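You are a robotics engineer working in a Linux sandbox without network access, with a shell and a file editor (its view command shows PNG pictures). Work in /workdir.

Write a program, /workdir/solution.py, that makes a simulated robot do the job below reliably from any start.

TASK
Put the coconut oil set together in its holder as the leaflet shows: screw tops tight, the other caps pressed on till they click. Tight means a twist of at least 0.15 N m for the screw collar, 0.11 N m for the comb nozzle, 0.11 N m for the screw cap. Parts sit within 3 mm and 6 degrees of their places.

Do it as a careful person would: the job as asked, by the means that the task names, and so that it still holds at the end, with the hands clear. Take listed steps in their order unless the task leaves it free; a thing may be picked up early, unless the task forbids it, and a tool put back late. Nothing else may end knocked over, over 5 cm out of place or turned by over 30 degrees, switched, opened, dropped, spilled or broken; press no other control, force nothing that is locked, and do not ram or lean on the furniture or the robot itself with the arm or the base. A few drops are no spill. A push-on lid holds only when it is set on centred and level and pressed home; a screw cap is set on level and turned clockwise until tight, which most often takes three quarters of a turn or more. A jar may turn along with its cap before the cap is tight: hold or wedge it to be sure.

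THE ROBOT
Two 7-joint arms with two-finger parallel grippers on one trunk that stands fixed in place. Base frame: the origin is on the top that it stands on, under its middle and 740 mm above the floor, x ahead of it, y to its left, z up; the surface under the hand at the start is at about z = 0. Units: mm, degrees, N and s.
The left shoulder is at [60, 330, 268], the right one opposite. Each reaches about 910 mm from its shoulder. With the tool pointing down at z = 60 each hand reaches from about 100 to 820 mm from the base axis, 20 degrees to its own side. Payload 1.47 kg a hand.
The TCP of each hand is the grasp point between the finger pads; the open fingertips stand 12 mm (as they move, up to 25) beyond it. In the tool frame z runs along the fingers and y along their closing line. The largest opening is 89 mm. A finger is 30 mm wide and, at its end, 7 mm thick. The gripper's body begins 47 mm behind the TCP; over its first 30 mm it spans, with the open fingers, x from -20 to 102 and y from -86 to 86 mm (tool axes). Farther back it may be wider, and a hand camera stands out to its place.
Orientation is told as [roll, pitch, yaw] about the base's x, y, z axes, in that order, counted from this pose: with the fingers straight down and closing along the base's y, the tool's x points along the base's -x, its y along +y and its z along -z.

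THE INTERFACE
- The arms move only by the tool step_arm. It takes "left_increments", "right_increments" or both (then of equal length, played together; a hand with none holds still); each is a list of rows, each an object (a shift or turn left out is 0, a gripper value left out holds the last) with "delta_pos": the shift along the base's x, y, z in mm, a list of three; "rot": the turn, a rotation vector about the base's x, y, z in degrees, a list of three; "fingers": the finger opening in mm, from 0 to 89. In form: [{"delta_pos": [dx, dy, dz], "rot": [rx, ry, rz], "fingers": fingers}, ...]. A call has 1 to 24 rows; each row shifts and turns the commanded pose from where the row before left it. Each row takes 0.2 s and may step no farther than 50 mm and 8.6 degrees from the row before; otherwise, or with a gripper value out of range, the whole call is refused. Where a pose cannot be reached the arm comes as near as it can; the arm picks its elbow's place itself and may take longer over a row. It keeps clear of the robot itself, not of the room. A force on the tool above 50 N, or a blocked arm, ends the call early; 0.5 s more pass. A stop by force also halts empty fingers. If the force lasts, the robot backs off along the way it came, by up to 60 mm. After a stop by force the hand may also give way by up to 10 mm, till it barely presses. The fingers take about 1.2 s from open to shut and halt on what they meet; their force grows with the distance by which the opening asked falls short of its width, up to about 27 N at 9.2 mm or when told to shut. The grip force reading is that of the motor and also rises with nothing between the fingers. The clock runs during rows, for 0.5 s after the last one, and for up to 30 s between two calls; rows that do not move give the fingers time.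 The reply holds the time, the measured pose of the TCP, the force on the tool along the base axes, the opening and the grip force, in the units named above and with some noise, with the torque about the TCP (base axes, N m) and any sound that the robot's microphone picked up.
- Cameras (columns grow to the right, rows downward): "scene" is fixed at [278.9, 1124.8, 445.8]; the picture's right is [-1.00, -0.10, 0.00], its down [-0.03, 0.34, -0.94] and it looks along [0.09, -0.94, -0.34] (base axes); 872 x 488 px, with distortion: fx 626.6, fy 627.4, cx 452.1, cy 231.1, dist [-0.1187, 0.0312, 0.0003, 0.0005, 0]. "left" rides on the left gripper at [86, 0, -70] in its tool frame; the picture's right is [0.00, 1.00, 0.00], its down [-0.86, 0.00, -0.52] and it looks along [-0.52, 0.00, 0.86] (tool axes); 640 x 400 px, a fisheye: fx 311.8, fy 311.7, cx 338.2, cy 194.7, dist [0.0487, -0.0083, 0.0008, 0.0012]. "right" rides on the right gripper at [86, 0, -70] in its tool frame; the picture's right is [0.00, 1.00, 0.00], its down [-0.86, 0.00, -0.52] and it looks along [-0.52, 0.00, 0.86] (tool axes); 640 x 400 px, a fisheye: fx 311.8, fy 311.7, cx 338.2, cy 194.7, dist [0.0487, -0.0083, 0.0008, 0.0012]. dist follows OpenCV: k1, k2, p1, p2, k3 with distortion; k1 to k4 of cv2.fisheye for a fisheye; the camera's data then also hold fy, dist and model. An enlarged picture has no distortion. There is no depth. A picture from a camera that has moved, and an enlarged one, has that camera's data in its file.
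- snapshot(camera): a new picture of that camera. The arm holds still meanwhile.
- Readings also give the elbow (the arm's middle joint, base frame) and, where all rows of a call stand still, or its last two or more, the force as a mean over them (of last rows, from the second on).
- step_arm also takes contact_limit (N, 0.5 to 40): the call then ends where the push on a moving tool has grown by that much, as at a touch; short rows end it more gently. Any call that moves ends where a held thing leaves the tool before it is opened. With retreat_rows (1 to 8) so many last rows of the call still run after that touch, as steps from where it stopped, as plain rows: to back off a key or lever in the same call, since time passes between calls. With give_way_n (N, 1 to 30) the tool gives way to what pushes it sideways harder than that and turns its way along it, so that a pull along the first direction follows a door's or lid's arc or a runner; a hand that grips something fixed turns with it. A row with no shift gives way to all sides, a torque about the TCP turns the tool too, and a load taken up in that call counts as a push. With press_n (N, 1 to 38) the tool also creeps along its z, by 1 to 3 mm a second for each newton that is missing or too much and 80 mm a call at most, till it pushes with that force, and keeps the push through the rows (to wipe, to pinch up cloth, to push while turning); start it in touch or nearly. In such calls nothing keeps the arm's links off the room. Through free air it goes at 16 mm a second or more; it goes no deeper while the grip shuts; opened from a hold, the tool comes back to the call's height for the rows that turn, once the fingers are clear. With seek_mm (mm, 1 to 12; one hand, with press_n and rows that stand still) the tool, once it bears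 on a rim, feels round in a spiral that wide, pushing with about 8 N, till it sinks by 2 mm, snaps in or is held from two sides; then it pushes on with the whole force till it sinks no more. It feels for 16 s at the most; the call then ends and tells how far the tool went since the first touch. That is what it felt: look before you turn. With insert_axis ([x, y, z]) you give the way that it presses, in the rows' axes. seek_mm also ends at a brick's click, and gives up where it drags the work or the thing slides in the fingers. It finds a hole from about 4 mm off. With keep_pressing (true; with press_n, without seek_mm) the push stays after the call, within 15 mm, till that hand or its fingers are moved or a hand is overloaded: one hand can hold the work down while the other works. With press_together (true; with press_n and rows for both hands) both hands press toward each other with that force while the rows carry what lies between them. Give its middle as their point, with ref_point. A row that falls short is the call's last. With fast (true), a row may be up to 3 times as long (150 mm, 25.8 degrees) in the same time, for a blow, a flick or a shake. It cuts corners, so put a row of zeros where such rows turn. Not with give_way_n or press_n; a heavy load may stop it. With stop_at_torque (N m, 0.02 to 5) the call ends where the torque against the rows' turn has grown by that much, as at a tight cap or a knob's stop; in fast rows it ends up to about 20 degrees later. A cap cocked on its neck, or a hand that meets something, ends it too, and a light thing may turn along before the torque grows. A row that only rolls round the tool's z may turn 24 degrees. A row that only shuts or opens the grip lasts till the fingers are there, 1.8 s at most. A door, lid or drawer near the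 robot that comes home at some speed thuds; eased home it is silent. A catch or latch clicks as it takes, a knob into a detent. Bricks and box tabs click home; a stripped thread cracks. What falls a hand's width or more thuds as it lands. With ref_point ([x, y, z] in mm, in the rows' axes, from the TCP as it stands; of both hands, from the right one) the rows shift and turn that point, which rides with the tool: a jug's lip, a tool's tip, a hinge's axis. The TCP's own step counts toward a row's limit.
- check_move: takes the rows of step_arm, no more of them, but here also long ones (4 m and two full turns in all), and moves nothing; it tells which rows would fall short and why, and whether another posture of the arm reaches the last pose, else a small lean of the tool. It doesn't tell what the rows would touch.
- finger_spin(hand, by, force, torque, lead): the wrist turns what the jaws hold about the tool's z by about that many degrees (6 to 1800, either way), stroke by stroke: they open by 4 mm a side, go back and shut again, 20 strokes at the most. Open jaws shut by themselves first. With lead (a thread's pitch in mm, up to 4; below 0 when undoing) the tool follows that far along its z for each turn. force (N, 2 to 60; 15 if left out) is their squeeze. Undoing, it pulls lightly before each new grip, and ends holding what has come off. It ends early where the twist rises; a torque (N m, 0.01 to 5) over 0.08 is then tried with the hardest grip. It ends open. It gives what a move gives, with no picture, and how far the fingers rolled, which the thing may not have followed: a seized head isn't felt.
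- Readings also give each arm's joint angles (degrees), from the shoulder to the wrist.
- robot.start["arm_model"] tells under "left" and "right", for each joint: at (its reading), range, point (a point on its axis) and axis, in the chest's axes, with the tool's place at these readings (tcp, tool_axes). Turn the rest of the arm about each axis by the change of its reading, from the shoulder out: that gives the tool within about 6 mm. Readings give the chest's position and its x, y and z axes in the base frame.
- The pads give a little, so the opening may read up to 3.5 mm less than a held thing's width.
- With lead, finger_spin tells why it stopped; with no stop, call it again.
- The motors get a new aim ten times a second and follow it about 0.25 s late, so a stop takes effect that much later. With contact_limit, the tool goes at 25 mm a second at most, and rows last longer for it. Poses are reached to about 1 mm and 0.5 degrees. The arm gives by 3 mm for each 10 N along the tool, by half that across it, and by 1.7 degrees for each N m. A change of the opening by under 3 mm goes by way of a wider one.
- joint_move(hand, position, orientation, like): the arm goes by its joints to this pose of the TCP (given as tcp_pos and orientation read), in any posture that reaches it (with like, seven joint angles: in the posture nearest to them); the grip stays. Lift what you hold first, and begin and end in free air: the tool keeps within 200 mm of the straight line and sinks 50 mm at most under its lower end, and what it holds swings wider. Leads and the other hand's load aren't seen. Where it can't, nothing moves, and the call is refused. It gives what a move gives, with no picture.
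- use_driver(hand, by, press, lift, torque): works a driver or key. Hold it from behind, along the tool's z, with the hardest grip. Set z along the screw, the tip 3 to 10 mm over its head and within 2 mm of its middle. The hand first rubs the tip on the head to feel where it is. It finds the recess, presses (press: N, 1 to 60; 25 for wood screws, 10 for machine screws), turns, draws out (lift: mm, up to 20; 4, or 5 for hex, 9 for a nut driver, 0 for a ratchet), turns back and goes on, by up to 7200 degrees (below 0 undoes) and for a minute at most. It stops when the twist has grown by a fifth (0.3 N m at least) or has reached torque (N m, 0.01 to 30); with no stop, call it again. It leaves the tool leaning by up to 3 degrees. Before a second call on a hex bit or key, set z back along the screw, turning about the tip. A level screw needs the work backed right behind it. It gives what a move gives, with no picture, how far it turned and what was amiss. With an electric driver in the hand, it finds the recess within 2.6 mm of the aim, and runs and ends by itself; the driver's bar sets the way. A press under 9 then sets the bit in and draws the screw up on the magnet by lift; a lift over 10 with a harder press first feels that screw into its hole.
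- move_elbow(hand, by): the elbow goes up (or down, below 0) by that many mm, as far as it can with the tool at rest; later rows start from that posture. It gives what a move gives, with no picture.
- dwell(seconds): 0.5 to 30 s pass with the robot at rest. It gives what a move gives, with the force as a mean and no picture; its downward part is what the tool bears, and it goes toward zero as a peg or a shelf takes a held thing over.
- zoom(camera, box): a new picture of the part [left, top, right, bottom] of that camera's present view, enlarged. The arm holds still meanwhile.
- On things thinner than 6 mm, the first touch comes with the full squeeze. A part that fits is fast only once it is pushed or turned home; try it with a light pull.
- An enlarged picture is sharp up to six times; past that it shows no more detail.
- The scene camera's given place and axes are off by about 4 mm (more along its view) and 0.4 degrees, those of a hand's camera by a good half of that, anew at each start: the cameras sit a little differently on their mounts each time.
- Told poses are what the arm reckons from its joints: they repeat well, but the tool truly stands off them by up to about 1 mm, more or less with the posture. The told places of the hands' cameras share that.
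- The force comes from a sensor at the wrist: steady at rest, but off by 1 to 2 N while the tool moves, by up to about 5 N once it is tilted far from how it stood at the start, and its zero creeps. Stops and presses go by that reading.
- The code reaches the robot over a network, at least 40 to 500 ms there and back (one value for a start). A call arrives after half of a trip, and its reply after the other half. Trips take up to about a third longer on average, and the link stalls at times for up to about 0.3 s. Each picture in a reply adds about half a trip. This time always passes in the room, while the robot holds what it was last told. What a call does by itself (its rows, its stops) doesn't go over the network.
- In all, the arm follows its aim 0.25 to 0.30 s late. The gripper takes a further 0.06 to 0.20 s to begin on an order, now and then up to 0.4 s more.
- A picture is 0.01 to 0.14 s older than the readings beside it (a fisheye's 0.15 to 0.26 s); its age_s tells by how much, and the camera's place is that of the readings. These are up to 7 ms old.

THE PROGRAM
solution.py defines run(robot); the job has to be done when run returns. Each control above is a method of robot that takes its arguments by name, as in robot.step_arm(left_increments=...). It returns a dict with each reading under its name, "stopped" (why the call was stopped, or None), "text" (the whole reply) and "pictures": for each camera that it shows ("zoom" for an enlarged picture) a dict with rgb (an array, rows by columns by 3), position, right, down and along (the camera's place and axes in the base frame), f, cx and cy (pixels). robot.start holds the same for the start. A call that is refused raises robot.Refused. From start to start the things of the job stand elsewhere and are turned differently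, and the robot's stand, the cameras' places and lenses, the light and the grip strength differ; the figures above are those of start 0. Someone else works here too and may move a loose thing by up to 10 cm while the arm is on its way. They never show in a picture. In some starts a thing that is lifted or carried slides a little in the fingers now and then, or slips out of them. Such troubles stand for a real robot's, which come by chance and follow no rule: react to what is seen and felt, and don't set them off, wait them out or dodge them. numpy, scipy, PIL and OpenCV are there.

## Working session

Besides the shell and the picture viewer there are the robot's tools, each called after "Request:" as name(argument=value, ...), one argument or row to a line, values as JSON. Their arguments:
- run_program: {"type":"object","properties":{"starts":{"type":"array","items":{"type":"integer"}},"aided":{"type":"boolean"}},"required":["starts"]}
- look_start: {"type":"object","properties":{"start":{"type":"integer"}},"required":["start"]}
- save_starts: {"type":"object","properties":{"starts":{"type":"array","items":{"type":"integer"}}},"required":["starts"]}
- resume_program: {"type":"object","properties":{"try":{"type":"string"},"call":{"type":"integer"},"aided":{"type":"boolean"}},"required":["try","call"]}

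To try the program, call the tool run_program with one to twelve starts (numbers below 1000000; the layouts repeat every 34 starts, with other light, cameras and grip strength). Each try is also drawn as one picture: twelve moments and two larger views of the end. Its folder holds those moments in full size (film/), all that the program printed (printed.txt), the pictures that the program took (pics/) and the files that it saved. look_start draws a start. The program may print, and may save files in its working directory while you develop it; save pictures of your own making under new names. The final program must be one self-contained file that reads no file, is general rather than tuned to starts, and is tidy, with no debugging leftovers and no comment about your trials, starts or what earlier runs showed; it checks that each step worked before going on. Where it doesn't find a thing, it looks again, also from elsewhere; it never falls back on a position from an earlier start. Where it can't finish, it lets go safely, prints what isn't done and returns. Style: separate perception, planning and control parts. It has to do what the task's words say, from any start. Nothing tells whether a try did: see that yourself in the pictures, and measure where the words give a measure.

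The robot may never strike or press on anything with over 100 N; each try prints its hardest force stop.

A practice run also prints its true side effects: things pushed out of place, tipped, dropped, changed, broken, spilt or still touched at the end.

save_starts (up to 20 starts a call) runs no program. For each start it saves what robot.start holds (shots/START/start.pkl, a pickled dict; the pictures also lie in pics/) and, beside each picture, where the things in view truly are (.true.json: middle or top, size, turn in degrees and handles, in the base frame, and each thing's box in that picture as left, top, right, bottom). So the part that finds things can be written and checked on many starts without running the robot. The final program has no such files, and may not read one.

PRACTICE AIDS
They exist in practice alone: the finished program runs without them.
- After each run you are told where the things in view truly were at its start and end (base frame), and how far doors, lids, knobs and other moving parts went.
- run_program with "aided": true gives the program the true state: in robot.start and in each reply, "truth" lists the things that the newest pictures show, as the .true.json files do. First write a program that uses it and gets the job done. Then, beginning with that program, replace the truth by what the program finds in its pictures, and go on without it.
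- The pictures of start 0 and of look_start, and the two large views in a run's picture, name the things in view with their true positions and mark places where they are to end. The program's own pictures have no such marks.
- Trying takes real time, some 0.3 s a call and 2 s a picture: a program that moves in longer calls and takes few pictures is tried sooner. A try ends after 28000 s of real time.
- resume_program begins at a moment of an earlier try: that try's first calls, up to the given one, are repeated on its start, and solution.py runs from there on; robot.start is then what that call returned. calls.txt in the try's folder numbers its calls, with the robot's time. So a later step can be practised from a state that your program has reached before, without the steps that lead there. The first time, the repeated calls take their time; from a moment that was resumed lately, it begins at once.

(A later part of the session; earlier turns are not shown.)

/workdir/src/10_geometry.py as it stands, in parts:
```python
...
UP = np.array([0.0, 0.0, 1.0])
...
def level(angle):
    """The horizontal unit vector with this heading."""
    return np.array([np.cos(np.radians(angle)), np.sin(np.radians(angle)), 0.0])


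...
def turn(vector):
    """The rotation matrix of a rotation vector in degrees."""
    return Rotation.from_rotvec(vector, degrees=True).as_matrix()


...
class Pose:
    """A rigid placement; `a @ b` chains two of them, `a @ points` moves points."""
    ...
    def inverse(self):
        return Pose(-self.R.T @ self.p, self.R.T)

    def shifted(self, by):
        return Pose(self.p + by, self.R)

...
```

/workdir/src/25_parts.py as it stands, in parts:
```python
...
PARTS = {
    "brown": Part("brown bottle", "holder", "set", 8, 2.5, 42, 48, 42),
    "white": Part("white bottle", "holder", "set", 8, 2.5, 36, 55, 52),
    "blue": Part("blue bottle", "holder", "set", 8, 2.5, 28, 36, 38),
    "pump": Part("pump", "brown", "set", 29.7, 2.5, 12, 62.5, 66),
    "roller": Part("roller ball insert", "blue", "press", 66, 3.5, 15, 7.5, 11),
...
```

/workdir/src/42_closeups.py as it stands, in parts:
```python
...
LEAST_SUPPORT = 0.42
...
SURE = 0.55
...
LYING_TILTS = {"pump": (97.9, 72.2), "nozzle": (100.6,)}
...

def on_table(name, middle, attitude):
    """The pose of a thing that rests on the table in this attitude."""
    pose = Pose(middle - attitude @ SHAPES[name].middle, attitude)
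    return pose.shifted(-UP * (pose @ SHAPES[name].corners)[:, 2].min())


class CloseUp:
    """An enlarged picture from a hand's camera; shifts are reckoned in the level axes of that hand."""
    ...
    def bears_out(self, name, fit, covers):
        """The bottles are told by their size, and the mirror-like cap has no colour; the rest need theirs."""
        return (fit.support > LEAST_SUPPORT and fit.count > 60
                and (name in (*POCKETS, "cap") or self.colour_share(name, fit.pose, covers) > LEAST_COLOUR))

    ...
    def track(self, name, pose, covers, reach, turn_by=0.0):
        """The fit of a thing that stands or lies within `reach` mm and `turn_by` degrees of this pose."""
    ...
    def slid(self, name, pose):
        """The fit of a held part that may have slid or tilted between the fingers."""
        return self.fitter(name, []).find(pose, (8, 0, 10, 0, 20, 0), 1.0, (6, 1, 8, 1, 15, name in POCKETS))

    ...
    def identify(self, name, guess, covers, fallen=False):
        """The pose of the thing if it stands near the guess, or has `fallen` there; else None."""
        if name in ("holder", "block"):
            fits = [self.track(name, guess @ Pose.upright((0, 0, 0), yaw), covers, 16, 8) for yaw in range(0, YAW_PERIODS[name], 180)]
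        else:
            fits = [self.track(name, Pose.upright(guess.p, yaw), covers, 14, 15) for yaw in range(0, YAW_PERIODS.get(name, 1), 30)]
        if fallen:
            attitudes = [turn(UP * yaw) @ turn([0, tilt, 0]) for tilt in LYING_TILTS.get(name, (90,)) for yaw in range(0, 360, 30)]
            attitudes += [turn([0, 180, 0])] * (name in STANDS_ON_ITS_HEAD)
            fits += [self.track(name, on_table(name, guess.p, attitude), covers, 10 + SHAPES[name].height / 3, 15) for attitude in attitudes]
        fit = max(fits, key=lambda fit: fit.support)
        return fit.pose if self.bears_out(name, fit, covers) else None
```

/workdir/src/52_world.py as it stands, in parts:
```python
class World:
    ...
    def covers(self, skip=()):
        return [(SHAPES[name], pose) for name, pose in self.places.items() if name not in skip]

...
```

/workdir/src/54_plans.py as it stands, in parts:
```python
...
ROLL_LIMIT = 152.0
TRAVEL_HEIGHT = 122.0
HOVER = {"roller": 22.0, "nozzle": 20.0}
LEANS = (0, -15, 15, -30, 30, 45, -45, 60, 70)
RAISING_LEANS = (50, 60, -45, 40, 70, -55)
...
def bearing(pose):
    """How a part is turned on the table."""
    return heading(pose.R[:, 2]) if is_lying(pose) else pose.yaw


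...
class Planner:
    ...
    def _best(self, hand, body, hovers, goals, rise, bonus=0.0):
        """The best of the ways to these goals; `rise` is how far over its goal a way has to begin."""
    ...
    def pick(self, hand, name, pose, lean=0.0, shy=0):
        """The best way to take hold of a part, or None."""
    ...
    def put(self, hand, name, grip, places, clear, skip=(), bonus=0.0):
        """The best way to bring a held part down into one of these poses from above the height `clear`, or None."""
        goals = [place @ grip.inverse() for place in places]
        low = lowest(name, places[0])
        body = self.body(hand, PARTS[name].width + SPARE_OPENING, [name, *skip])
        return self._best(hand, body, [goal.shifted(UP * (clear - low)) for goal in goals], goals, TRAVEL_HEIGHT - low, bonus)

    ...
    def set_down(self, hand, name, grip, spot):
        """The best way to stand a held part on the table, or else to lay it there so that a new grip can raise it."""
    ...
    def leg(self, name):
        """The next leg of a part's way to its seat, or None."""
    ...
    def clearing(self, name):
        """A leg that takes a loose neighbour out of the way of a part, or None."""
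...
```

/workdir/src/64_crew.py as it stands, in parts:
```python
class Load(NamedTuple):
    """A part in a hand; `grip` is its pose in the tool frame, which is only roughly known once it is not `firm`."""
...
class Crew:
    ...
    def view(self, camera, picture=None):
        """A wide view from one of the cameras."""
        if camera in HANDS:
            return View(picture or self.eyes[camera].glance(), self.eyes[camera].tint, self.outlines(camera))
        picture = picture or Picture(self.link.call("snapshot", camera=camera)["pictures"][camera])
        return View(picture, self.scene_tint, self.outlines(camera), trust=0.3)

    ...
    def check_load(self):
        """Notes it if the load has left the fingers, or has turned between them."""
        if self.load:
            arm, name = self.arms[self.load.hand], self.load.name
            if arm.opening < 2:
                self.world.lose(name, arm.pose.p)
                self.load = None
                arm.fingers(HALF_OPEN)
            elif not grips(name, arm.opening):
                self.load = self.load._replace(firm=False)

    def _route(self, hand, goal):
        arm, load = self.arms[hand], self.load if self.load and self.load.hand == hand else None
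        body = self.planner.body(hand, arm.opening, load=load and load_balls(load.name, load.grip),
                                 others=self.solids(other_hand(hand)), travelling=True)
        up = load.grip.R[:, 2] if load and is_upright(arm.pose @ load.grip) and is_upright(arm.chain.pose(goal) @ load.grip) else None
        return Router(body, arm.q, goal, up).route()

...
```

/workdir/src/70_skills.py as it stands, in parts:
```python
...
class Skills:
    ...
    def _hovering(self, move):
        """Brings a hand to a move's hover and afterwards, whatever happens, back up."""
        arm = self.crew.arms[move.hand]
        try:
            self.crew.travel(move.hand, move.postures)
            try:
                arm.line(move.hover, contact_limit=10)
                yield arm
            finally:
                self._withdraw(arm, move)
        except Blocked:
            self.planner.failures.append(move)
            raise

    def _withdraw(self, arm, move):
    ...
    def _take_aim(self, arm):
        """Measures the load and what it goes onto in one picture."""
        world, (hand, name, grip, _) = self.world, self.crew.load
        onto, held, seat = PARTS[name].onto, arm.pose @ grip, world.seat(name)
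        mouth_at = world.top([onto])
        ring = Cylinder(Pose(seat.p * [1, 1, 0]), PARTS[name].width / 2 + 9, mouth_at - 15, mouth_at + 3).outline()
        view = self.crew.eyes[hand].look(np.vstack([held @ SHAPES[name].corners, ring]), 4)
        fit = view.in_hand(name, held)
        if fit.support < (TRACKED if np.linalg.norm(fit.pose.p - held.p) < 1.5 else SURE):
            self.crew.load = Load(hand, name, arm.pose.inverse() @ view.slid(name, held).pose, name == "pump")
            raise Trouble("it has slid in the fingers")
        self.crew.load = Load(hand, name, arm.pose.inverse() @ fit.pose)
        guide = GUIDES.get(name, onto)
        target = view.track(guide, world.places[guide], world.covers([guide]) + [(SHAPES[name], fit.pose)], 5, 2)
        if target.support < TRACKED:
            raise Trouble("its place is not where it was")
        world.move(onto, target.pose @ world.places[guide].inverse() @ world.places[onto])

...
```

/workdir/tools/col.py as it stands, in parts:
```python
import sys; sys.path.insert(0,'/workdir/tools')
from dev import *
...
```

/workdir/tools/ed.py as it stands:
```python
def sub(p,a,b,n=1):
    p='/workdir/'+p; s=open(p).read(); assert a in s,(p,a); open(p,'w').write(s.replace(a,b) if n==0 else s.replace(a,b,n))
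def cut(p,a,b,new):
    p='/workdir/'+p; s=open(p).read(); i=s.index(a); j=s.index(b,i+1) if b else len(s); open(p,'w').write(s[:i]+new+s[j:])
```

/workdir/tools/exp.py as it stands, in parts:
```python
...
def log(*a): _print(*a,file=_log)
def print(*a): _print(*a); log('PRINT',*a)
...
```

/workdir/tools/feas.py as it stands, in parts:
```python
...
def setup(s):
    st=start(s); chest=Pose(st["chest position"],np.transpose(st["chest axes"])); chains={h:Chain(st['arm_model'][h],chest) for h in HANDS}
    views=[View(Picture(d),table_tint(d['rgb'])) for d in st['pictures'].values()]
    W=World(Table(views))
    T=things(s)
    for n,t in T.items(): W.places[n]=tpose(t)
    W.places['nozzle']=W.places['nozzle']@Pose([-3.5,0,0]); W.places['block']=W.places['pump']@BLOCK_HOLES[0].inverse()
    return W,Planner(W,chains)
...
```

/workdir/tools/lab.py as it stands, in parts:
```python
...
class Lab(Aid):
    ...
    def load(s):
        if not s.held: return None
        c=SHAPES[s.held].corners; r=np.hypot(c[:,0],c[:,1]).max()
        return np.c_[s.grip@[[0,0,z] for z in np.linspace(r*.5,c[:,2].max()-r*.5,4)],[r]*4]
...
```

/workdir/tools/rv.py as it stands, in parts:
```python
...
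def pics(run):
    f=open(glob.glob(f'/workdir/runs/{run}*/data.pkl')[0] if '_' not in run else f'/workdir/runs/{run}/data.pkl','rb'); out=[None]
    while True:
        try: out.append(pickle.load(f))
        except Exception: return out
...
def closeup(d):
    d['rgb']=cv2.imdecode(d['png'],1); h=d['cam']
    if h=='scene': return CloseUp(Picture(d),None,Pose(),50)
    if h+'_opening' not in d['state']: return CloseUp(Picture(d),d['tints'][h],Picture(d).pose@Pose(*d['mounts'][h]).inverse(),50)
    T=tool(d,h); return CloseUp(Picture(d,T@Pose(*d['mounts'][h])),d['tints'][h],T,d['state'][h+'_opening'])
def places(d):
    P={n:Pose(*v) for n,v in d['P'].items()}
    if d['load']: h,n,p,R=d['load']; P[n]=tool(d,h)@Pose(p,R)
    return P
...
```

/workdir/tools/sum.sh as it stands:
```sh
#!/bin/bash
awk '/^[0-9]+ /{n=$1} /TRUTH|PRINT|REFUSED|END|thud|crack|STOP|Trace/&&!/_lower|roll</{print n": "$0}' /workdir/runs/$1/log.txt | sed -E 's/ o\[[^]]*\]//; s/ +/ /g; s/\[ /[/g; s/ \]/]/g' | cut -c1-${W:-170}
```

```bash
cd /workdir && n=$(grep -n "PRINT comb nozzle: it slipped" runs/029_start27/log.txt | head -1 | cut -d: -f1); sed -n "$((n-6)),$((n+45))p" runs/029_start27/log.txt | sed 's/STOP stopped in row/S/; s/: the force on.*//; s/ o\[[^]]*\]//' | cut -c1-170; grep "bears nozzle" runs/029_start27/log.txt | cut -c1-150 | tail -n +2 | head -30
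```

```text
255 0s zoom r look<_look_at<_grip pic45
   fit nozzle track<_grip<take sup 0.58/234 d[-0.4 -1.4  0. ] r[0. 0. 0.] true[ 0.9 -0.6  0. ] 7.0
256 489s step_ r line<_grip<take p[324.3 110.4  28.7] F[-0.1  0.1  0.2] Mz 0.00 w 40.3
257 491s step_ r fingers<_grip<take p[324.3 110.4  28.7] F[-0.2  0.1  0.3] Mz -0.01 w 26.7
258 493s step_ r _hovering<__exit__<take p[323.7 110.5 150.8] F[-0.1  0.3 -0.2] Mz -0.01 w 0.0
259 494s step_ r fingers<check_load<_hovering p[323.8 110.4 151. ] F[-0.1  0.3 -0.2] Mz -0.01 w 50.5
PRINT comb nozzle: it slipped out of the fingers
260 0s snaps s view<search<_find pic46
261 0s snaps l glance<view<search pic47
262 0s snaps r glance<view<search pic48
   cand nozzle 0.95(28) 0.90(10) 0.34(279) 0.29(265)
263 0s zoom r look<_close_up<_examine pic49
   bears nozzle identify<_examine<search False sup 0.27/249 col 0.91 tilt 101 at[287.5  98.1  30.5] true[-36.1  22.3  43.5] 2.5
264 0s zoom r look<_close_up<_examine pic50
   bears nozzle identify<_examine<search False sup 0.26/249 col 0.91 tilt 101 at[287.5  98.1  30.5] true[-36.1  22.3  43.5] 2.4
265 502s joint r joints<_reach<travel p[323.9 -16.4 330.2] F[ 0.   0.1 -0.3] Mz -0.01 w 50.5 dq 1
266 0s snaps r glance<view<search pic51
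   cand nozzle 0.95(26) 0.91(10) 0.35(279) 0.30(269)
267 0s zoom r look<_close_up<_examine pic52
   bears nozzle identify<_examine<search False sup 0.41/254 col 0.83 tilt 101 at[289.2  90.1  30.5] true[-34.4  14.3  43.5] 2.6
268 0s zoom r look<_close_up<_examine pic53
   bears nozzle identify<_examine<search False sup 0.40/254 col 0.83 tilt 101 at[289.5  89.8  30.5] true[-34.1  14.   43.5] 2.6
269 511s joint r joints<_reach<travel p[165.7  65.9 330.2] F[-0.3  0.  -0.3] Mz -0.03 w 50.5 dq 1
270 0s snaps r glance<view<search pic54
   cand nozzle 0.96(26) 0.91(13) 0.38(277) 0.36(274)
271 515s joint l joints<_reach<travel p[431.2 503.4 250.2] F[-0.1  0.3 -0.1] Mz 0.01 w 39.7 dq 1
272 0s snaps l glance<view<search pic55
   cand nozzle 0.95(26) 0.91(13) 0.38(277) 0.38(274)
273 517s joint l joints<_reach<travel p[233.4 537.2 249.8] F[0.2 0.2 0. ] Mz 0.01 w 39.7 dq 0
274 0s snaps l glance<view<search pic56
   cand nozzle 0.95(26) 0.91(13) 0.38(272) 0.38(277)
275 520s joint r joints<_reach<travel p[ 416.1 -125.9  378.5] F[-0.1  0.2 -0.1] Mz -0.01 w 50.5 dq 0
276 524s joint l joints<_reach<travel p[294.9 354.5 221.7] F[0.  0.3 0.1] Mz 0.01 w 39.7 dq 1
277 526s joint l joints<_reach<travel p[ 194.3 -126.1  194.4] F[0.2 0.1 0.3] Mz 0.00 w 39.7 dq 9
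278 528s joint l joints<_reach<travel p[ 202.5 -201.1  249.9] F[-0.6  0.3  0.3] Mz -0.01 w 39.7 dq 2
279 0s snaps l glance<view<search pic57
   cand nozzle 0.94(26) 0.90(10) 0.38(272) 0.38(277)
PRINT comb nozzle: the comb nozzle is not to be found
280 0s snaps s view<search<_find pic58
281 0s snaps l glance<view<search pic59
282 0s snaps r glance<view<search pic60
   cand nozzle 0.90(29) 0.86(8) 0.36(280) 0.36(272)
283 0s zoom l look<_close_up<_examine pic61
   bears nozzle identify<_examine<search False sup 0.33/250 col 0.95 tilt 101 at[288.3  73.8  30.5] true[-35.3  -2.   43.5] 16.9
284 0s zoom l look<_close_up<_examine pic62
   bears nozzle identify<_examine<search False sup 0.33/250 col 0.95 tilt 101 at[288.3  73.7  30.5] true[-35.2  -2.1  43.5] 16.9
285 538s joint l joints<_reach<travel p[233.6 123.1 330.3] F[-0.1  0.3  0.5] Mz -0.03 w 39.7 dq 4
286 0s snaps l glance<view<search pic63
   cand nozzle 0.95(29) 0.86(8) 0.37(272) 0.36(280)
287 0s zoom l look<_close_up<_examine pic64
   bears nozzle identify<_examine<search False sup 0.32/256 col 0.91 tilt 101 at[290.2  94.5  30.5] true[-33.4  18.7  43.5] 1.7
288 0s zoom l look<_close_up<_examine pic65
   bears nozzle identify<_examine<search False sup 0.27/249 col 0.91 tilt 101 at[287.5  98.1  30.5] true[-36.1  22.3  43.5] 2.5
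   bears nozzle identify<_examine<search False sup 0.26/249 col 0.91 tilt 101 at[287.5  98.1  30.5] true[-36.1  22.3  43.5] 2.4
   bears nozzle identify<_examine<search False sup 0.41/254 col 0.83 tilt 101 at[289.2  90.1  30.5] true[-34.4  14.3  43.5] 2.6
   bears nozzle identify<_examine<search False sup 0.40/254 col 0.83 tilt 101 at[289.5  89.8  30.5] true[-34.1  14.   43.5] 2.6
   bears nozzle identify<_examine<search False sup 0.33/250 col 0.95 tilt 101 at[288.3  73.8  30.5] true[-35.3  -2.   43.5] 16.9
   bears nozzle identify<_examine<search False sup 0.33/250 col 0.95 tilt 101 at[288.3  73.7  30.5] true[-35.2  -2.1  43.5] 16.9
   bears nozzle identify<_examine<search False sup 0.32/256 col 0.91 tilt 101 at[290.2  94.5  30.5] true[-33.4  18.7  43.5] 1.7
   bears nozzle identify<_examine<search False sup 0.34/256 col 0.91 tilt 101 at[290.1  94.5  30.5] true[-33.4  18.7  43.5] 1.7
   bears nozzle identify<_examine<search False sup 0.36/226 col 0.75 tilt 101 at[303.4 112.2  30.5] true[-20.1  36.4  43.5] -7.0
   bears nozzle identify<_examine<search True sup 0.43/226 col 0.91 tilt 101 at[305.7 111.3  30.5] true[-17.9  35.5  43.5] -6.6
   bears nozzle identify<_examine<search False sup 0.34/255 col 0.84 tilt 101 at[296.8  90.1  30.5] true[-26.8  14.3  43.5] -8.7
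   bears nozzle identify<_examine<search False sup 0.34/226 col 0.82 tilt 101 at[296.9  90.4  30.5] true[-26.6  14.6  43.5] -9.9
   bears nozzle identify<_examine<search False sup 0.34/256 col 0.92 tilt 101 at[290.3  94.8  30.5] true[-33.3  19.   43.5] 1.7
   bears nozzle identify<_examine<search False sup 0.33/256 col 0.92 tilt 101 at[290.4  94.8  30.5] true[-33.2  19.   43.5] 1.7
   bears nozzle identify<_examine<search False sup 0.34/223 col 0.81 tilt 101 at[286.9 104.6  30.5] true[-36.6  28.8  43.5] -0.0
   bears nozzle identify<_examine<search False sup 0.35/221 col 0.85 tilt 101 at[287.  104.7  30.5] true[-36.6  28.9  43.5] -3.9
   bears nozzle identify<_examine<search False sup 0.28/266 col 0.91 tilt 101 at[296.7  84.4  30.5] true[-26.9   8.6  43.5] 3.8
   bears nozzle identify<_examine<search False sup 0.27/250 col 0.88 tilt 101 at[296.6  84.2  30.5] true[-27.    8.4  43.5] 4.0
   bears nozzle identify<_examine<search False sup 0.30/244 col 0.90 tilt 101 at[297.3  82.2  30.5] true[-26.3   6.4  43.5] 4.4
   bears nozzle identify<_examine<search False sup 0.30/243 col 0.90 tilt 101 at[297.4  82.2  30.5] true[-26.1   6.4  43.5] 4.5
   bears nozzle identify<_examine<search False sup 0.34/256 col 0.91 tilt 101 at[289.9  95.3  30.5] true[-33.7  19.5  43.5] 1.7
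   bears nozzle identify<_examine<search False sup 0.32/256 col 0.92 tilt 101 at[289.8  95.4  30.5] true[-33.7  19.6  43.5] 2.6
   bears nozzle identify<_examine<search False sup 0.41/250 col 0.90 tilt 101 at[296.9  88.2  30.5] true[-26.6  12.4  43.5] 3.1
   bears nozzle identify<_examine<search False sup 0.24/252 col 0.75 tilt 101 at[297.2  88.2  30.5] true[-26.3  12.4  43.5] -1.9
   bears nozzle identify<_examine<search False sup 0.34/257 col 0.94 tilt 101 at[290.8  91.9  30.5] true[-32.8  16.1  43.5] 1.2
   bears nozzle identify<_examine<search False sup 0.36/237 col 0.89 tilt 101 at[290.3  91.6  30.5] true[-33.3  15.8  43.5] -8.6
   bears nozzle identify<_examine<search False sup 0.41/250 col 0.90 tilt 101 at[297.   88.5  30.5] true[-26.6  12.7  43.5] 3.1
   bears nozzle identify<_examine<search False sup 0.37/249 col 0.89 tilt 101 at[297.2  88.4  30.5] true[-26.3  12.6  43.5] 4.0
   bears nozzle identify<_examine<search False sup 0.37/227 col 0.87 tilt 101 at[301.8  93.7  30.5] true[-21.7  17.9  43.5] -4.3
   bears nozzle identify<_examine<search False sup 0.19/219 col 0.74 tilt 101 at[356.1  79.4  30.5] true[32.6  3.6 43.5] -83.9
```

```bash
cd /workdir && cat src/40_survey.py
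```

```text
# ======================================================================================
# Perception: finding things on the table by their colours
# ======================================================================================

CELL = 4.0
WIDEST_ANGLE = 56.0


def large_parts(mask, least):
    labels = ndimage.label(mask)[0]
    return (np.bincount(labels.ravel()) > least)[labels] & (labels > 0)


class Table:
    """The rectangle of the table top, with a grid of cells on it."""

    def __init__(self, views):
        plane = np.stack(np.meshgrid(np.arange(-800, 1400, 8.0), np.arange(-1300, 1300, 8.0), [0], indexing="ij"), -1)[:, :, 0]
        seen = plane[large_parts(sum(view.sample(view.bare_table(), plane) for view in views) > 0, 500)]
        if len(seen) < 2000:
            raise Trouble("the table is not in sight")
        angles = np.arange(-45, 45, 0.5)
        yaw = min(angles, key=lambda a: np.prod(np.ptp(np.percentile(seen[::3] @ turn(UP * a), [0.3, 99.7], 0), axis=0)[:2]))
        low, high = np.percentile(seen @ turn(UP * yaw), [0.05, 99.95], 0)
        self.pose, self.half = Pose.upright(turn(UP * yaw) @ (low + high) / 2, yaw), (high - low)[:2] / 2
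        along = [np.arange(-half, half, CELL) for half in self.half]
        self.cells = self.pose @ np.stack(np.meshgrid(*along, [0], indexing="ij"), -1)[:, :, 0]

    def walls(self):
        """Nothing is known to be free beyond the edges that lie ahead of the robot."""
        edges = [(sign * self.pose.R[:, k], self.half[k]) for k in (0, 1) for sign in (-1, 1)]
        return [Wall(normal, normal @ self.pose.p + half - 20) for normal, half in edges if normal[0] > 0.5]

    def margin(self, points):
        """How far inside the table's edges the points lie."""
        return (self.half - np.abs((self.pose.inverse() @ points)[..., :2])).min(-1)

    def shadow(self, eye, outlines, z, stride=1):
        """Which cells, raised to the height z, are hidden from the eye by solids with these outlines."""
        mask = np.zeros(self.cells[::stride, ::stride].shape[:2], np.uint8)
        for points in outlines:
            points = points[points[:, 2] < eye[2] - 10]
            if len(points) > 2 and points[:, 2].max() > z:
                cast = eye + (points - eye) * ((eye[2] - z) / (eye[2] - np.maximum(points[:, 2:], z)))
                index = ((self.pose.inverse() @ cast)[:, :2] + self.half) / (CELL * stride)
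                cv2.fillConvexPoly(mask, cv2.convexHull(np.round(index[:, ::-1]).astype(np.int32)), 1)
        return mask > 0


def sharpness(picture, points):
    """Pixels to the millimetre at these points; 0 where they are not in the picture."""
    sight = points - picture.pose.p
    distance = np.linalg.norm(sight, axis=-1)
    ahead = sight @ picture.pose.R[:, 2] > distance * np.cos(np.radians(WIDEST_ANGLE))
    return picture.focus[0] / distance * (ahead & picture.inside(picture.project(points), 3))


class View:
    """A wide picture with its colours taken relative to the table's, and the outlines of the robot at that time."""

    def __init__(self, picture, tint, robot=(), trust=1.0):
        self.picture, self.robot, self.trust = picture, robot, trust
        self.tints = (tints(picture.rgb) - tint).astype(np.float16)
        self.layers = {}

    def sample(self, image, points):
        return cv2.remap(image, self.picture.project(points).astype(np.float32), None, cv2.INTER_LINEAR)

    def bare_table(self):
        """The large areas of the table's colour."""
        smooth = cv2.blur(self.tints.astype(np.float32), (3, 3))
        mask = cv2.morphologyEx((likeness(smooth, "table") > 0.5).astype(np.uint8), cv2.MORPH_OPEN, np.ones((5, 5)))
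        return large_parts(mask, 0.015 * mask.size).astype(np.uint8)

    def layer(self, table, z):
        """The tints seen at the table's cells raised to the height z, and how much each of them counts."""
        if z not in self.layers:
            eye, points = self.picture.pose.p, table.cells + UP * z
            behind = eye + (points - eye) * eye[2] / (eye[2] - z)
            weight = self.trust * sharpness(self.picture, points) ** 2 * np.where(table.margin(behind) > 10, 1, 0.1)
            weight[ndimage.binary_dilation(table.shadow(eye, self.robot, z), iterations=3)] = 0
            self.layers[z] = np.dstack([self.sample(self.tints.astype(np.float32), points), weight]).astype(np.float16)
        layer = self.layers[z].astype(np.float32)
        return layer[..., :3], layer[..., 3]


def disc(radius):
    return lambda x, y: np.hypot(x, y) - radius


def slab(x_half, y_from, y_to):
    return lambda x, y: np.maximum(np.abs(x) - x_half, np.maximum(y_from - y, y - y_to))


class Template(NamedTuple):
    """A thing's colour, and its cross sections as (height, distance from the section's rim)."""

    colour: str
    sections: tuple
    yaws: range = range(1)


TEMPLATES = {
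    "leaflet": Template("pale", ((8, slab(210, -96, -40)), (60, slab(210, -67, -30)), (130, slab(210, -27, 4))), range(0, 360, 5)),
    "holder": Template("pale", ((8, slab(125, -40, 40)), (28, slab(125, -40, 40))), range(0, 180, 6)),
    "block": Template("wood", ((28, slab(50, -20, 20)), (60, slab(50, -20, 20))), range(0, 180, 12)),
    "brown": Template("brown", ((8, disc(21)), (28, disc(21)))),
    "white": Template("pale", ((8, disc(18)), (28, disc(18)), (60, disc(18)))),
    "blue": Template("blue", ((8, disc(14)),)),
    "nozzle": Template("green", ((8, disc(12)),)),
    "hood": Template("orange", ((8, disc(12)), (28, disc(12)))),
    "collar": Template("gold", ((8, disc(12)),)),
    "tip": Template("red", ((8, disc(6)),)),
    "button": Template("dark", ((8, disc(8)),)),
    "roller": Template("pale", ((8, disc(7)),)),
    "cap": Template("pale", ((28, disc(10)),)),
    "pump": Template("pale", ((8, disc(7)),)),
}


def kernel(section, yaw):
    """Weights that average over a section, less half the average over a ring round it."""
    x, y = np.meshgrid(*[np.arange(-62, 63) * CELL] * 2, indexing="ij")
    c, s = level(yaw)[:2]
    distance = section(c * x + s * y, c * y - s * x)
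    inside, ring = distance <= -1, (distance > 5) & (distance < 15)
    cut = 62 - int(np.maximum(np.abs(x), np.abs(y))[ring].max() / CELL)
    return (inside / inside.sum() - 0.5 * ring / ring.sum())[cut:125 - cut, cut:125 - cut].astype(np.float32)


class Survey:
    """What some wide views together tell of the things on the table."""

    def __init__(self, table, views=()):
        self.table, self.views = table, list(views)

    def weights(self, z, known):
        """For each view the tints at the height z, and their weights where no known thing is in the way."""
        for view in self.views:
            seen, weight = view.layer(self.table, z)
            hidden = ndimage.binary_dilation(self.table.shadow(view.picture.pose.p, known, z), iterations=1)
            yield seen, weight * ~hidden

    def evidence(self, z, colour, known):
        """Positive where the views agree on the colour at the height z, negative where they see the table."""
        votes, total = 0.0, 0.02
        for seen, weight in self.weights(z, known):
            match, bare = likeness(seen, colour), likeness(seen, "table")
            votes, total = votes + weight * (match - bare), total + weight * (match + bare + 0.3)
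        return votes / total

    def candidates(self, name, known, most=4):
        """The likeliest poses of a thing with their scores, best first."""
        template = TEMPLATES[name]
        layers = [(self.evidence(z, template.colour, known), section) for z, section in template.sections]
        best, best_yaw = np.full(layers[0][0].shape, -np.inf, np.float32), np.zeros(layers[0][0].shape)
        for yaw in template.yaws:
            score = sum(cv2.filter2D(layer, -1, kernel(section, yaw), borderType=cv2.BORDER_CONSTANT)
                        for layer, section in layers) / len(layers)
            best_yaw[score > best] = yaw
            best = np.maximum(best, score)
        best[self.table.margin(self.table.cells) < 20] = -1
        peaks = np.argwhere(best == ndimage.maximum_filter(best, 9))
        peaks = sorted(map(tuple, peaks), key=lambda peak: -best[peak])[:most]
        return [(float(best[peak]), Pose.upright(self.table.cells[peak], self.table.pose.yaw + best_yaw[peak])) for peak in peaks]
```

```bash
cd /workdir && rm -f view/a.png; S=0.6 C=3 python3 tools/rv.py 029_start27 49 52 61
```

```text
(no output)
```

View /workdir/view/a.png

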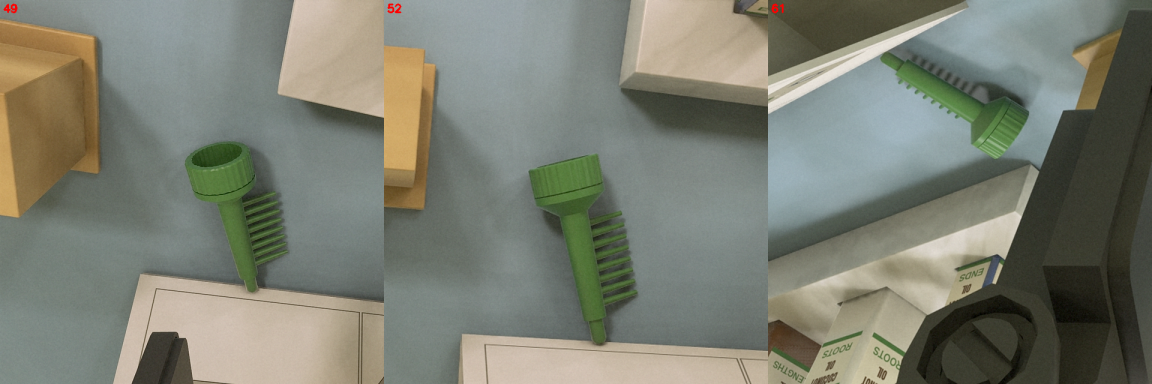

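```bash
cd /workdir && for s in 17 21 16; do echo == $s; tools/sum.sh 029_start$s | sed 's/STOP stopped in row/S/' | cut -c1-150; done
```

```text
== 17
112: 112 253s joint r joints<_reach<travel p[227. 223.4 225.6] F[0.3 0.1 0.5] Mz -0.03 w 0.0 dq 40 HEARD thud STOP stopped (right hand): the held thin
112: PRINT roller ball insert: the right arm was stopped on its way
130: PRINT roller ball insert: it has slid in the fingers
187: PRINT screw cap: its place is not where it was
459: PRINT pump hood: it came down on a rim
476: PRINT The set is put together.
476: END calls 476 pics 65 cpu 42 real 966 MB 278
== 21
80: 80 134s joint r joints<_reach<travel p[173.3 -42.6 197.6] F[-0.1 0.2 0.4] Mz -0.01 w 0.0 dq 46 HEARD thud STOP stopped (right hand): the held thin
80: PRINT blue bottle: the right arm was stopped on its way
93: PRINT blue bottle: the left arm finds no way
241: TRUTH moved collar [427. -173. 10.] -> [361. -132. 10.] [0.0, 21.0] 123.0
244: PRINT screw collar: it is not where it was
398: PRINT The set is put together.
398: END calls 398 pics 77 cpu 59 real 745 MB 293
== 16
114: 114 179s step_ l _push_in<_insert<_bring_home p[337.4 203.3 71.2] F[-1.3 0.8 5.5] Mz -0.03 w 28.1 miss[-0.4 -0.6 0.5] S 3 (left hand): it sank an
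158: PRINT pump: the pump is not to be found
199: PRINT pump: the pump is not to be found
245: PRINT pump: the pump is not to be found
389: PRINT comb nozzle: it stands otherwise than it seemed from afar
463: TRUTH moved button [163. -200. 8.] -> [100. -151. 8.] [0.0, 16.0] 96.0
466: PRINT pump button: it is not where it was
521: TRUTH moved brown [456. 314. 52.] -> [454. 319. 56.] [8.0, 104.0] -47.0
521: TRUTH moved pump [456. 313. 79.] -> [454. 322. 83.] [41.0, 126.0] 4.0
521: TRUTH moved collar [456. 314. 95.] -> [453. 325. 99.] [86.0, 111.0] 20.0
521: TRUTH moved button [456. 313. 122.] -> [453. 328. 126.] [116.0, 135.0] 79.0
521: TRUTH moved nozzle [391. 258. 131.] -> [388. 262. 132.] [96.0, 169.0] -179.0
521: TRUTH moved tip [395. 258. 165.] -> [391. 263. 167.] [158.0, 175.0] -142.0
525: PRINT pump hood: it has slid in the fingers
525: TRUTH moved brown [454. 319. 56.] -> [455. 314. 52.] [8.0, 96.0] -47.0
525: TRUTH moved pump [453. 323. 83.] -> [455. 313. 79.] [38.0, 121.0] 4.0
525: TRUTH moved collar [453. 326. 99.] -> [455. 314. 95.] [85.0, 105.0] 20.0
525: TRUTH moved button [452. 329. 126.] -> [455. 313. 122.] [114.0, 130.0] 81.0
525: TRUTH moved nozzle [388. 262. 132.] -> [392. 258. 131.] [95.0, 167.0] -178.0
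525: TRUTH moved tip [390. 263. 167.] -> [395. 258. 165.] [157.0, 173.0] -141.0
529: TRUTH moved hood [412. 521. 20.] -> [405. 518. 17.] [0.0, 34.0] 63.0
536: PRINT pump hood: it is not where it was
560: PRINT The set is put together.
560: END calls 560 pics 154 cpu 90 real 967 MB 289
```

```bash
cd /workdir && f() { awk -v a=$2 -v b=$3 '/^[0-9]+ /{n=$1} n>=a&&n<=b' runs/$1/log.txt | sed 's/STOP stopped in row/S/; s/: the force on.*//; s/  */ /g; s/\[ /[/g' | cut -c1-175; }; f 029_start16 516 537 | grep -v TRUTH; echo; f 029_start16 116 135
```

```text
516 847s joint l joints<_reach<travel p[286.3 48.3 158.3] o[0.1 0. 135. ] F[-0.6 0. 0.3] Mz 0.00 w 39.6 dq 1
517 851s step_ l line<_hovering<__enter__ p[286.8 48.5 77.9] o[0.2 0. 135.1] F[-0.4 -0.2 0.1] Mz 0.01 w 39.6
518 0s zoom l look<_look_at<_grip pic145
 fit hood track<_grip<take sup 0.91/300 d[-0.4 -0.9 0. ] r[0. 0. 0.] true[0.7 -0.7 0. ]
519 854s step_ l line<_grip<take p[285.9 47.5 36.9] o[0.2 0. 135.1] F[-0.3 0.4 0.3] Mz 0.02 w 39.6
520 855s step_ l fingers<_grip<take p[285.8 47.5 36.9] o[0.2 0. 135.1] F[-0.3 0.4 0.3] Mz 0.02 w 25.6
521 857s step_ l _hovering<__exit__<take p[286.1 47.8 159.5] o[0.2 0. 135.1] F[-0.5 -0.2 0.7] Mz 0.01 w 26.0
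522 859s joint l joints<_reach<travel p[456.7 310.1 181.1] o[1. -0.5 -177. ] F[-1.2 -7.9 2.8] Mz 0.06 w 26.0 dq 1
523 860s step_ l line<_hovering<__enter__ p[456.8 311.1 180.8] o[1.1 -0.3 -177. ] F[-1.5 -8.1 2.7] Mz 0.04 w 26.0
524 0s zoom l look<_take_aim<fit pic146
 fit hood in_hand<_take_aim<fit sup 0.17/242 d[-1.4 -0.8 0. ] r[0. 0. 0.] true[2. -0.5 17.9]
 fit hood in_hand<_take_aim<fit sup 0.26/221 d[3.9 -0.2 -2.2] r[0. 0. 0.] true[7.3 0.1 15.7]
 fit hood slid<_take_aim<fit sup 0.55/265 d[-2.3 -1.5 -8.8] r[-1.7 17.3 -0.3] true[1.1 -1.2 9.1]
525 862s step_ l _hovering<__exit__<fit p[456.7 311.3 180.8] o[1. -0.1 -176.9] F[-0.5 -7.4 2.1] Mz 0.03 w 26.0 miss[-1.5 -3.9 35.1]
PRINT pump hood: it has slid in the fingers
526 863s joint l joints<_reach<travel p[411.3 520.8 166. ] o[-1.5 17. -165. ] F[-0.7 0.1 -0.2] Mz -0.03 w 26.0 dq 0
527 868s step_ l line<_hovering<__enter__ p[411.5 520.1 79.8] o[-1.5 17.4 -165.2] F[-0.4 0.2 0.4] Mz -0.02 w 26.0
528 870s step_ l _lower<set_down<_unload p[411.9 520.7 54.7] o[-1.5 17.5 -165.2] F[0. 0.4 0.6] Mz -0.03 w 26.0 S 10 (left hand)
529 871s step_ l bear<_release<set_down p[411.9 520.7 54.7] o[-1.5 17.5 -165.2] F[0.1 0.5 0.4] Mz -0.03 w 26.0
530 872s step_ l fingers<_release<set_down p[411.8 520.7 54.6] o[-1.5 17.4 -165.2] F[-0.1 0.5 0.2] Mz -0.02 w 38.0
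531 874s step_ l _hovering<__exit__<set_down p[411.1 520. 166.3] o[-1.5 17.5 -165.2] F[-0.4 0.2 0.3] Mz -0.02 w 38.0
532 876s step_ l fingers<take<_advance p[411.4 520.1 166.4] o[-1.5 17.5 -165.2] F[-0.5 0.4 0.4] Mz -0.05 w 40.0
533 877s joint l joints<_reach<travel p[423.8 523.2 159. ] o[-0.2 0. -149.9] F[-0.5 -0.3 0.5] Mz 0.00 w 40.0 dq 1
534 881s step_ l line<_hovering<__enter__ p[423.2 523.7 78.1] o[-0.2 0. -150. ] F[-0.4 0. 0.2] Mz 0.01 w 40.0
535 0s zoom l look<_look_at<_grip pic147
 fit hood track<_grip<take sup 0.15/300 d[-7.9 1.9 0. ] r[0. 0. 0.] true[10.4 -2.3 0. ]
536 883s step_ l _hovering<__exit__<take p[423.1 523.4 159.1] o[-0.2 0.1 -150. ] F[-0.4 0.4 0.2] Mz 0.02 w 40.0
PRINT pump hood: it is not where it was
537 0s snaps s view<search<_find pic148

116 181s step_ l fingers<_release<_bring_home p[337.4 203.2 71.2] o[0.1 1.1 -136.3] F[0.2 0.5 0.5] Mz 0.00 w 40.0
117 183s step_ l line<_bring_home<fit p[337.3 203.1 106.8] o[0.1 1.1 -136.3] F[0.1 0.4 0.2] Mz 0.00 w 40.4
118 0s zoom l look<_look_at<_inspect pic50
 fit blue seated<_inspect<_bring_home sup 0.84/243 d[-0.3 -0.4 0.3] r[0. 0. 0.1] true[0.2 -0.4 0.3] -0.6
119 185s step_ l _hovering<__exit__<fit p[337. 203.6 182.9] o[0.2 1.2 -136.3] F[0.1 0.2 -0.1] Mz -0.02 w 40.4
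120 0s snaps s view<search<_find pic51
121 0s snaps l glance<view<search pic52
122 0s snaps r glance<view<search pic53
123 0s zoom r look<_close_up<_examine_block pic54
 fit pump track<_examine_block<_examine sup 0.06/117 d[2.8 1.5 0. ] r[0. 0. 0.] true[-37.3 -7.7 0. ]
 fit pump track<_examine_block<_examine sup 0.15/118 d[-6.8 -0.7 0. ] r[0. 0. 0.] true[3.5 3.2 0. ]
 bears pump _examine_block<_examine<search False sup 0.15/118 col 0.67 tilt 0 at[161.4 -26.4 8. ] true[1.4 4.6 0. ]
124 188s joint l joints<_reach<travel p[559.2 563.7 250.3] o[-0.1 -5.1 -154.9] F[0. 0.6 -0.4] Mz 0.00 w 40.0 dq 1
125 0s snaps l glance<view<search pic55
126 190s joint r joints<_reach<travel p[286. -290.3 438.3] o[-0.1 0. -169.8] F[-0.1 0.2 0.3] Mz 0.00 w 48.4 dq 0
127 192s joint l joints<joints<_reach p[498.7 125.2 258.5] o[-0.1 -5. 155.2] F[0.4 0.1 0.3] Mz 0.00 w 40.0 dq 0
128 194s joint l joints<joints<_reach p[166. -66.1 250.2] o[-0.1 -5. 105.1] F[-0.1 0.1 0. ] Mz -0.01 w 40.0 dq 4
129 0s snaps l glance<view<search pic56
130 0s zoom l look<_close_up<_examine_block pic57
 fit pump track<_examine_block<_examine sup 0.05/127 d[-5.6 -3.5 0. ] r[0. 0. 0.] true[13.6 -39.8 0. ]
 fit pump track<_examine_block<_examine sup 0.11/128 d[-3.8 -0.5 0. ] r[0. 0. 0.] true[-10.3 8.5 0. ]
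 bears pump _examine_block<_examine<search False sup 0.11/128 col 0.10 tilt 0 at[165.5 -18.9 8. ] true[5.5 12.1 0. ]
131 199s joint l joints<_reach<travel p[470.1 328.6 249.5] o[-0.1 -4.8 -90.1] F[0. 0.5 0.5] Mz -0.01 w 40.0 dq 1
132 0s snaps l glance<view<search pic58
133 0s zoom r look<_close_up<_examine_block pic59
 fit pump track<_examine_block<_examine sup 0.10/121 d[-5.2 -2.5 0. ] r[0. 0. 0.] true[-39.7 -24.7 0. ]
 fit pump track<_examine_block<_examine sup 0.23/122 d[-6.8 -1.1 0. ] r[0. 0. 0.] true[1.5 6.1 0. ]
 bears pump _examine_block<_examine<search False sup 0.23/122 col 0.71 tilt 0 at[160.4 -24.7 8. ] true[0.4 6.3 0. ]
134 203s joint l joints<joints<_reach p[414.7 41.5 307.7] o[8.1 8.2 -165.9] F[-0.3 0.5 0.5] Mz -0.01 w 40.4 dq 2
135 205s joint l joints<joints<_reach p[152.7 -157.1 378. ] o[0. 25.1 117.3] F[-0.1 0.5 0.1] Mz -0.02 w 40.0 dq 3
```

```bash
cd /workdir && grep -n "bears block\|cand block" runs/029_start16/log.txt | cut -c1-170 | head; grep "bears pump" runs/029_start16/log.txt | awk '{print $4,$6,$8,$11,$12,$13,$14,$15,$16,$17}' | tail -4; grep -h "bears block" runs/02[479]*/log.txt | awk '{print $4,$6,$8}' | tr '\n' ';'; n=$(grep -n "bears block" runs/029_start16/log.txt | head -1 | cut -d: -f1); sed -n "$((n-1))p" runs/029_start16/log.txt; rm -f view/a.png; S=0.7 C=2 python3 tools/rv.py 029_start16 $(sed -n "$((n-1))p" runs/029_start16/log.txt | sed 's/.*pic//') 59:block
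```

```text
13:   cand block 0.66(71) 0.61(26) 0.39(925) 0.27(859)
53:   cand block 0.74(3) 0.72(43) 0.39(925) 0.36(441)
55:   bears block identify<_examine<search True sup 0.43/251 col 0.91 tilt 0 at[148.5 -40.7   0. ]
False 0.31/112 0.97 at[160.4 -28.1 8. ] true[0.4 2.9 0.
False 0.13/117 0.52 at[162.5 -29.6 8. ] true[2.5 1.4 0.
False 0.19/120 0.60 at[163.2 -28.6 8. ] true[3.2 2.4 0.
True 0.63/119 0.99 at[162.4 -28.7 8. ] true[2.4 2.3 0.
True 0.88/238 0.85;True 0.78/239 0.91;True 0.64/227 0.92;True 0.75/212 0.87;True 0.70/227 0.93;False 0.10/200 0.81;False 0.08/207 0.85;True 0.73/206 0.86;False 0.14/219 0.89;True 0.72/245 0.88;True 0.68/228 0.88;True 0.73/237 0.86;True 0.66/217 0.89;False 0.32/212 0.00;True 0.73/227 0.92;True 0.79/269 0.91;True 0.64/217 0.92;True 0.76/266 0.89;False 0.15/219 0.93;True 0.73/266 0.89;True 0.43/251 0.91;True 0.75/237 0.87;True 0.64/220 0.90;True 0.64/211 0.92;True 0.69/227 0.92;True 0.79/269 0.91;True 0.82/238 0.85;23 0s zoom l look<_close_up<_examine pic20
```

View /workdir/view/a.png

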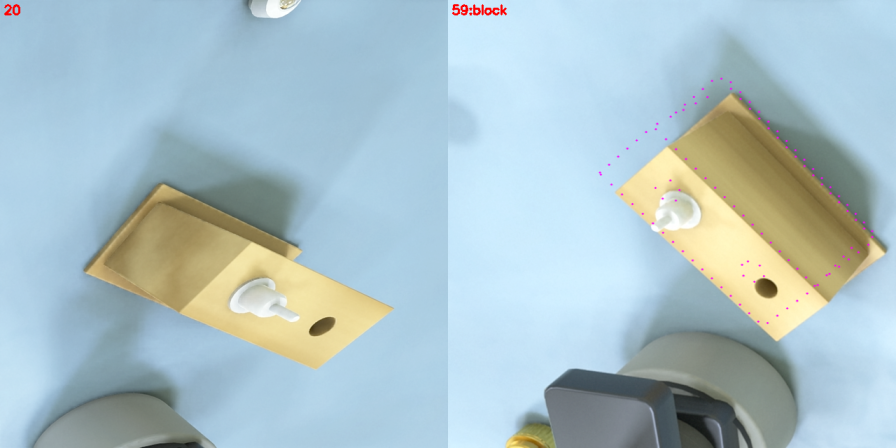

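```bash
cd /workdir && python3 - <<'E'
import re,glob,collections,numpy as np
R=collections.defaultdict(lambda:[[],[]])
for f in glob.glob('runs/02[479]*/log.txt'):
    for l in open(f):
        m=re.match(r' +bears (\w+) \S+ (True|False) sup ([\d.]+)/(\d+) col ([\d.]+) tilt (\d+) at\[.*?\](?: true\[(.*?)\])?',l)
        if m and m[7] and m[6]=='0' and not ('start16' in f and m[1]=='pump'):
            e=np.linalg.norm([float(x) for x in m[7].split()][:2])
            R[m[1]][e>7].append((float(m[3]),m[2][0],round(e)))
for n,(good,bad) in R.items(): print(n,len(good),'low',sorted(good)[:4],'| bad',len(bad),sorted(bad)[-3:])
E
```

```text
Traceback (most recent call last):
  File "<stdin>", line 8, in <module>
TypeError: list indices must be integers or slices, not numpy.bool
```

```bash
cd /workdir && cat > tools/bears.py <<'E'
import re,glob,collections,numpy as np,sys
R=collections.defaultdict(lambda:[[],[]])
for f in (g for a in sys.argv[1:] for g in glob.glob(f'/workdir/runs/{a}*/log.txt')):
    for l in open(f):
        m=re.match(r' +bears (\w+) \S+ (True|False) sup ([\d.]+)/(\d+) col ([\d.]+) tilt (\d+) at\[.*?\](?: true\[(.*?)\])?',l)
        if m and m[7] and m[6]=='0' and not ('start16' in f and m[1]=='pump'):
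            e=np.linalg.norm([float(x) for x in m[7].split()][:2])
            R[m[1]][int(e>7)].append(f'{m[3]}{m[2][0]}{e:.0f}')
for n,(good,bad) in R.items(): print(n,len(good),'low',*sorted(good)[:5],'| bad',len(bad),*sorted(bad)[-4:])
E
python3 tools/bears.py 024 027 029
```

```text
holder 22 low 0.72T1 0.75T1 0.77T0 0.79T1 0.80T1 | bad 7 0.14F108 0.14F156 0.15F106 0.23F119
white 24 low 0.75T2 0.75T2 0.76T2 0.79T0 0.79T1 | bad 10 0.22F567 0.23F534 0.27F314 0.29F531
blue 23 low 0.31F6 0.62T2 0.63T1 0.63T1 0.65T1 | bad 13 0.19F35 0.24F12 0.26F7 0.29F21
nozzle 23 low 0.38F1 0.43T2 0.46T2 0.49T1 0.55T1 | bad 9 0.35F291 0.36F140 0.41F313 0.43F261
tip 22 low 0.77T1 0.84T1 0.84T1 0.85T2 0.86T1 | bad 9 0.36F666 0.37F111 0.41F193 0.42F135
button 23 low 0.62T2 0.67T1 0.70T1 0.72T2 0.78T0 | bad 17 0.23F434 0.35F250 0.38F398 0.39F133
pump 21 low 0.56T1 0.56T1 0.57T1 0.58T0 0.59T1 | bad 0
brown 25 low 0.33F5 0.57T1 0.59T0 0.60T1 0.60T1 | bad 12 0.16F363 0.18F132 0.18F137 0.20F156
hood 24 low 0.77T1 0.77T2 0.79T1 0.80T2 0.80T2 | bad 2 0.39F391 0.40F391
collar 24 low 0.59T1 0.62T1 0.66T1 0.67T1 0.67T1 | bad 0
roller 24 low 0.73T1 0.73T1 0.74T0 0.74T1 0.77T1 | bad 4 0.11F214 0.14F102 0.14F107 0.14F121
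cap 28 low 0.43T2 0.47T1 0.53T1 0.57T3 0.58T1 | bad 18 0.20F476 0.22F452 0.27F195 0.28F196
```

```bash
cd /workdir && python3 - <<'E'
import sys
sys.path.insert(0,'/workdir/tools')
from ed import *
p='src/42_closeups.py'
sub(p,'''def on_table(''','''def lying_attitudes(name):
    """The ways in which a part may lie with its top towards x; the nozzle's comb then lies to one side."""
    return [turn([0, tilt, 0]) @ turn(UP * roll) for tilt in LYING_TILTS.get(name, (90,))
            for roll in ((-90, 90) if name == "nozzle" else (0,))]


def on_table(''')
sub(p,'''            attitudes = [turn(UP * yaw) @ turn([0, tilt, 0]) for tilt in LYING_TILTS.get(name, (90,)) for yaw in range(0, 360, 30)]
''','''            attitudes = [turn(UP * yaw) @ lying for lying in lying_attitudes(name) for yaw in range(0, 360, 30)]
''')
sub(p,'''        fit = max(fits, key=lambda fit: fit.support)
        return fit.pose if''','''        fit = max(fits, key=lambda fit: fit.support)
        fit = max(fit, self.track(name, fit.pose, covers, 14, 8), key=lambda fit: fit.support)
        return fit.pose if''')
sub(p,'''        return (fit.support > LEAST_SUPPORT and fit.count > 60''','''        return (fit.support > (LEAST_SUPPORT if name in PARTS else SURE) and fit.count > 60''')
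p='src/54_plans.py'
sub(p,'''        return self._best(hand, body, [goal.shifted(UP * (clear - low)) for goal in goals], goals, TRAVEL_HEIGHT - low, bonus)''',
'''        hovers = [goal.shifted(UP * (clear - low)) for goal in goals]
        return self._best(hand, body, hovers, goals, max(TRAVEL_HEIGHT, clear + SLIDE_ROOM) - low, bonus)''')
sub(p,'TRAVEL_HEIGHT = 122.0\n','TRAVEL_HEIGHT = 122.0\nSLIDE_ROOM = 22.0\n')
p='src/70_skills.py'
cut(p,'PECKS =','GUIDES','PECKS = np.array([0.45 * np.sqrt(k) * level(137.5 * k) * (1.3, 1, 0) for k in range(16)])\n')
sub(p,'''        except Blocked:
            self.planner.failures.append(move)
''','''        except Blocked:
            self.planner.failures.append(move)
            self.crew.doubt_load()
''')
sub(p,'''            self.crew.load = Load(hand, name, arm.pose.inverse() @ view.slid(name, held).pose, name == "pump")
''','''            self.crew.load = Load(hand, name, arm.pose.inverse() @ view.slid(name, held).pose)
            self.crew.doubt_load()
''')
p='src/64_crew.py'
sub(p,'''                self.load = self.load._replace(firm=False)

''','''                self.load = self.load._replace(firm=False)

    def doubt_load(self):
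        """Calls for a new grip on the load, unless it is the pump, which cannot be stood on the table."""
        if self.load and self.load.name != "pump":
            self.load = self.load._replace(firm=False)

''')
E
python3 tools/build.py && cat > /tmp/t7.py <<'E'
import sys,pickle; sys.path.insert(0,'/workdir/tools')
from feas import *
from rv import pics,places,closeup
W,P=setup(27)
D=pics('029_start27')
for k in (49,52,61):
    d=D[k]; W.places=places(d); v=closeup(d); t=d['T']['nozzle']; t0=time.time()
    f=CloseUp.bears_out
    def b(self,n,fit,c): print(round(fit.support,2),fit.count,fit.pose.p.round(1),round(fit.pose.tilt,1),round(bearing(fit.pose)),fit.pose.R[:,0].round(2)); return f(self,n,fit,c)
    CloseUp.bears_out=b
    pose=v.identify('nozzle',Pose([*t['centre'][:2],0]),W.covers(),True); CloseUp.bears_out=f; print(time.time()-t0)
W.places['nozzle']=pose
for k in range(6):
    t0=time.time(); L=P.leg('nozzle') or P.clearing('nozzle')
    print(L and (L.name,L.pick.hand,round(L.pick.goal.lean),round(L.score,1),L.spot),round(time.time()-t0,1))
    if not L or L.spot is None: break
    m=P.set_down(L.pick.hand,L.name,L.pick.goal.inverse()@W.places[L.name],L.spot)
    W.places[L.name]=m.goal@L.pick.goal.inverse()@W.places[L.name]; print('  ',W.places[L.name].p,W.places[L.name].tilt)
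E
python3 /tmp/t7.py
```

```text
2466 lines
0.39 229 [290.7  92.4  15.8] 100.6 -27 [ 0.41  0.89 -0.2 ]
4.703470706939697
0.4 256 [290.3  92.1  15.8] 100.6 -25 [ 0.34  0.88 -0.34]
4.960935354232788
0.45 251 [291.9  91.5  15.8] 100.6 -21 [ 0.28  0.9  -0.34]
6.190462589263916
('nozzle', 'left', 0, np.float64(6.7), array([442.35, 493.15,   0.  ])) 1.7
   [442.35 493.15  17.84] 100.60000000000001
('nozzle', 'left', 0, np.float64(24.4), array([442.35, 493.15,   0.  ])) 2.0
   [442.35 493.15  17.84] 100.60000000000001
('nozzle', 'left', 0, np.float64(24.4), array([442.35, 493.15,   0.  ])) 2.1
   [442.35 493.15  17.84] 100.60000000000001
('nozzle', 'left', 0, np.float64(24.4), array([442.35, 493.15,   0.  ])) 2.1
   [442.35 493.15  17.84] 100.60000000000002
('nozzle', 'left', 0, np.float64(24.4), array([442.35, 493.15,   0.  ])) 2.0
   [442.35 493.15  17.84] 100.60000000000005
('nozzle', 'left', 0, np.float64(24.4), array([442.35, 493.15,   0.  ])) 2.0
   [442.35 493.15  17.84] 100.60000000000011
```

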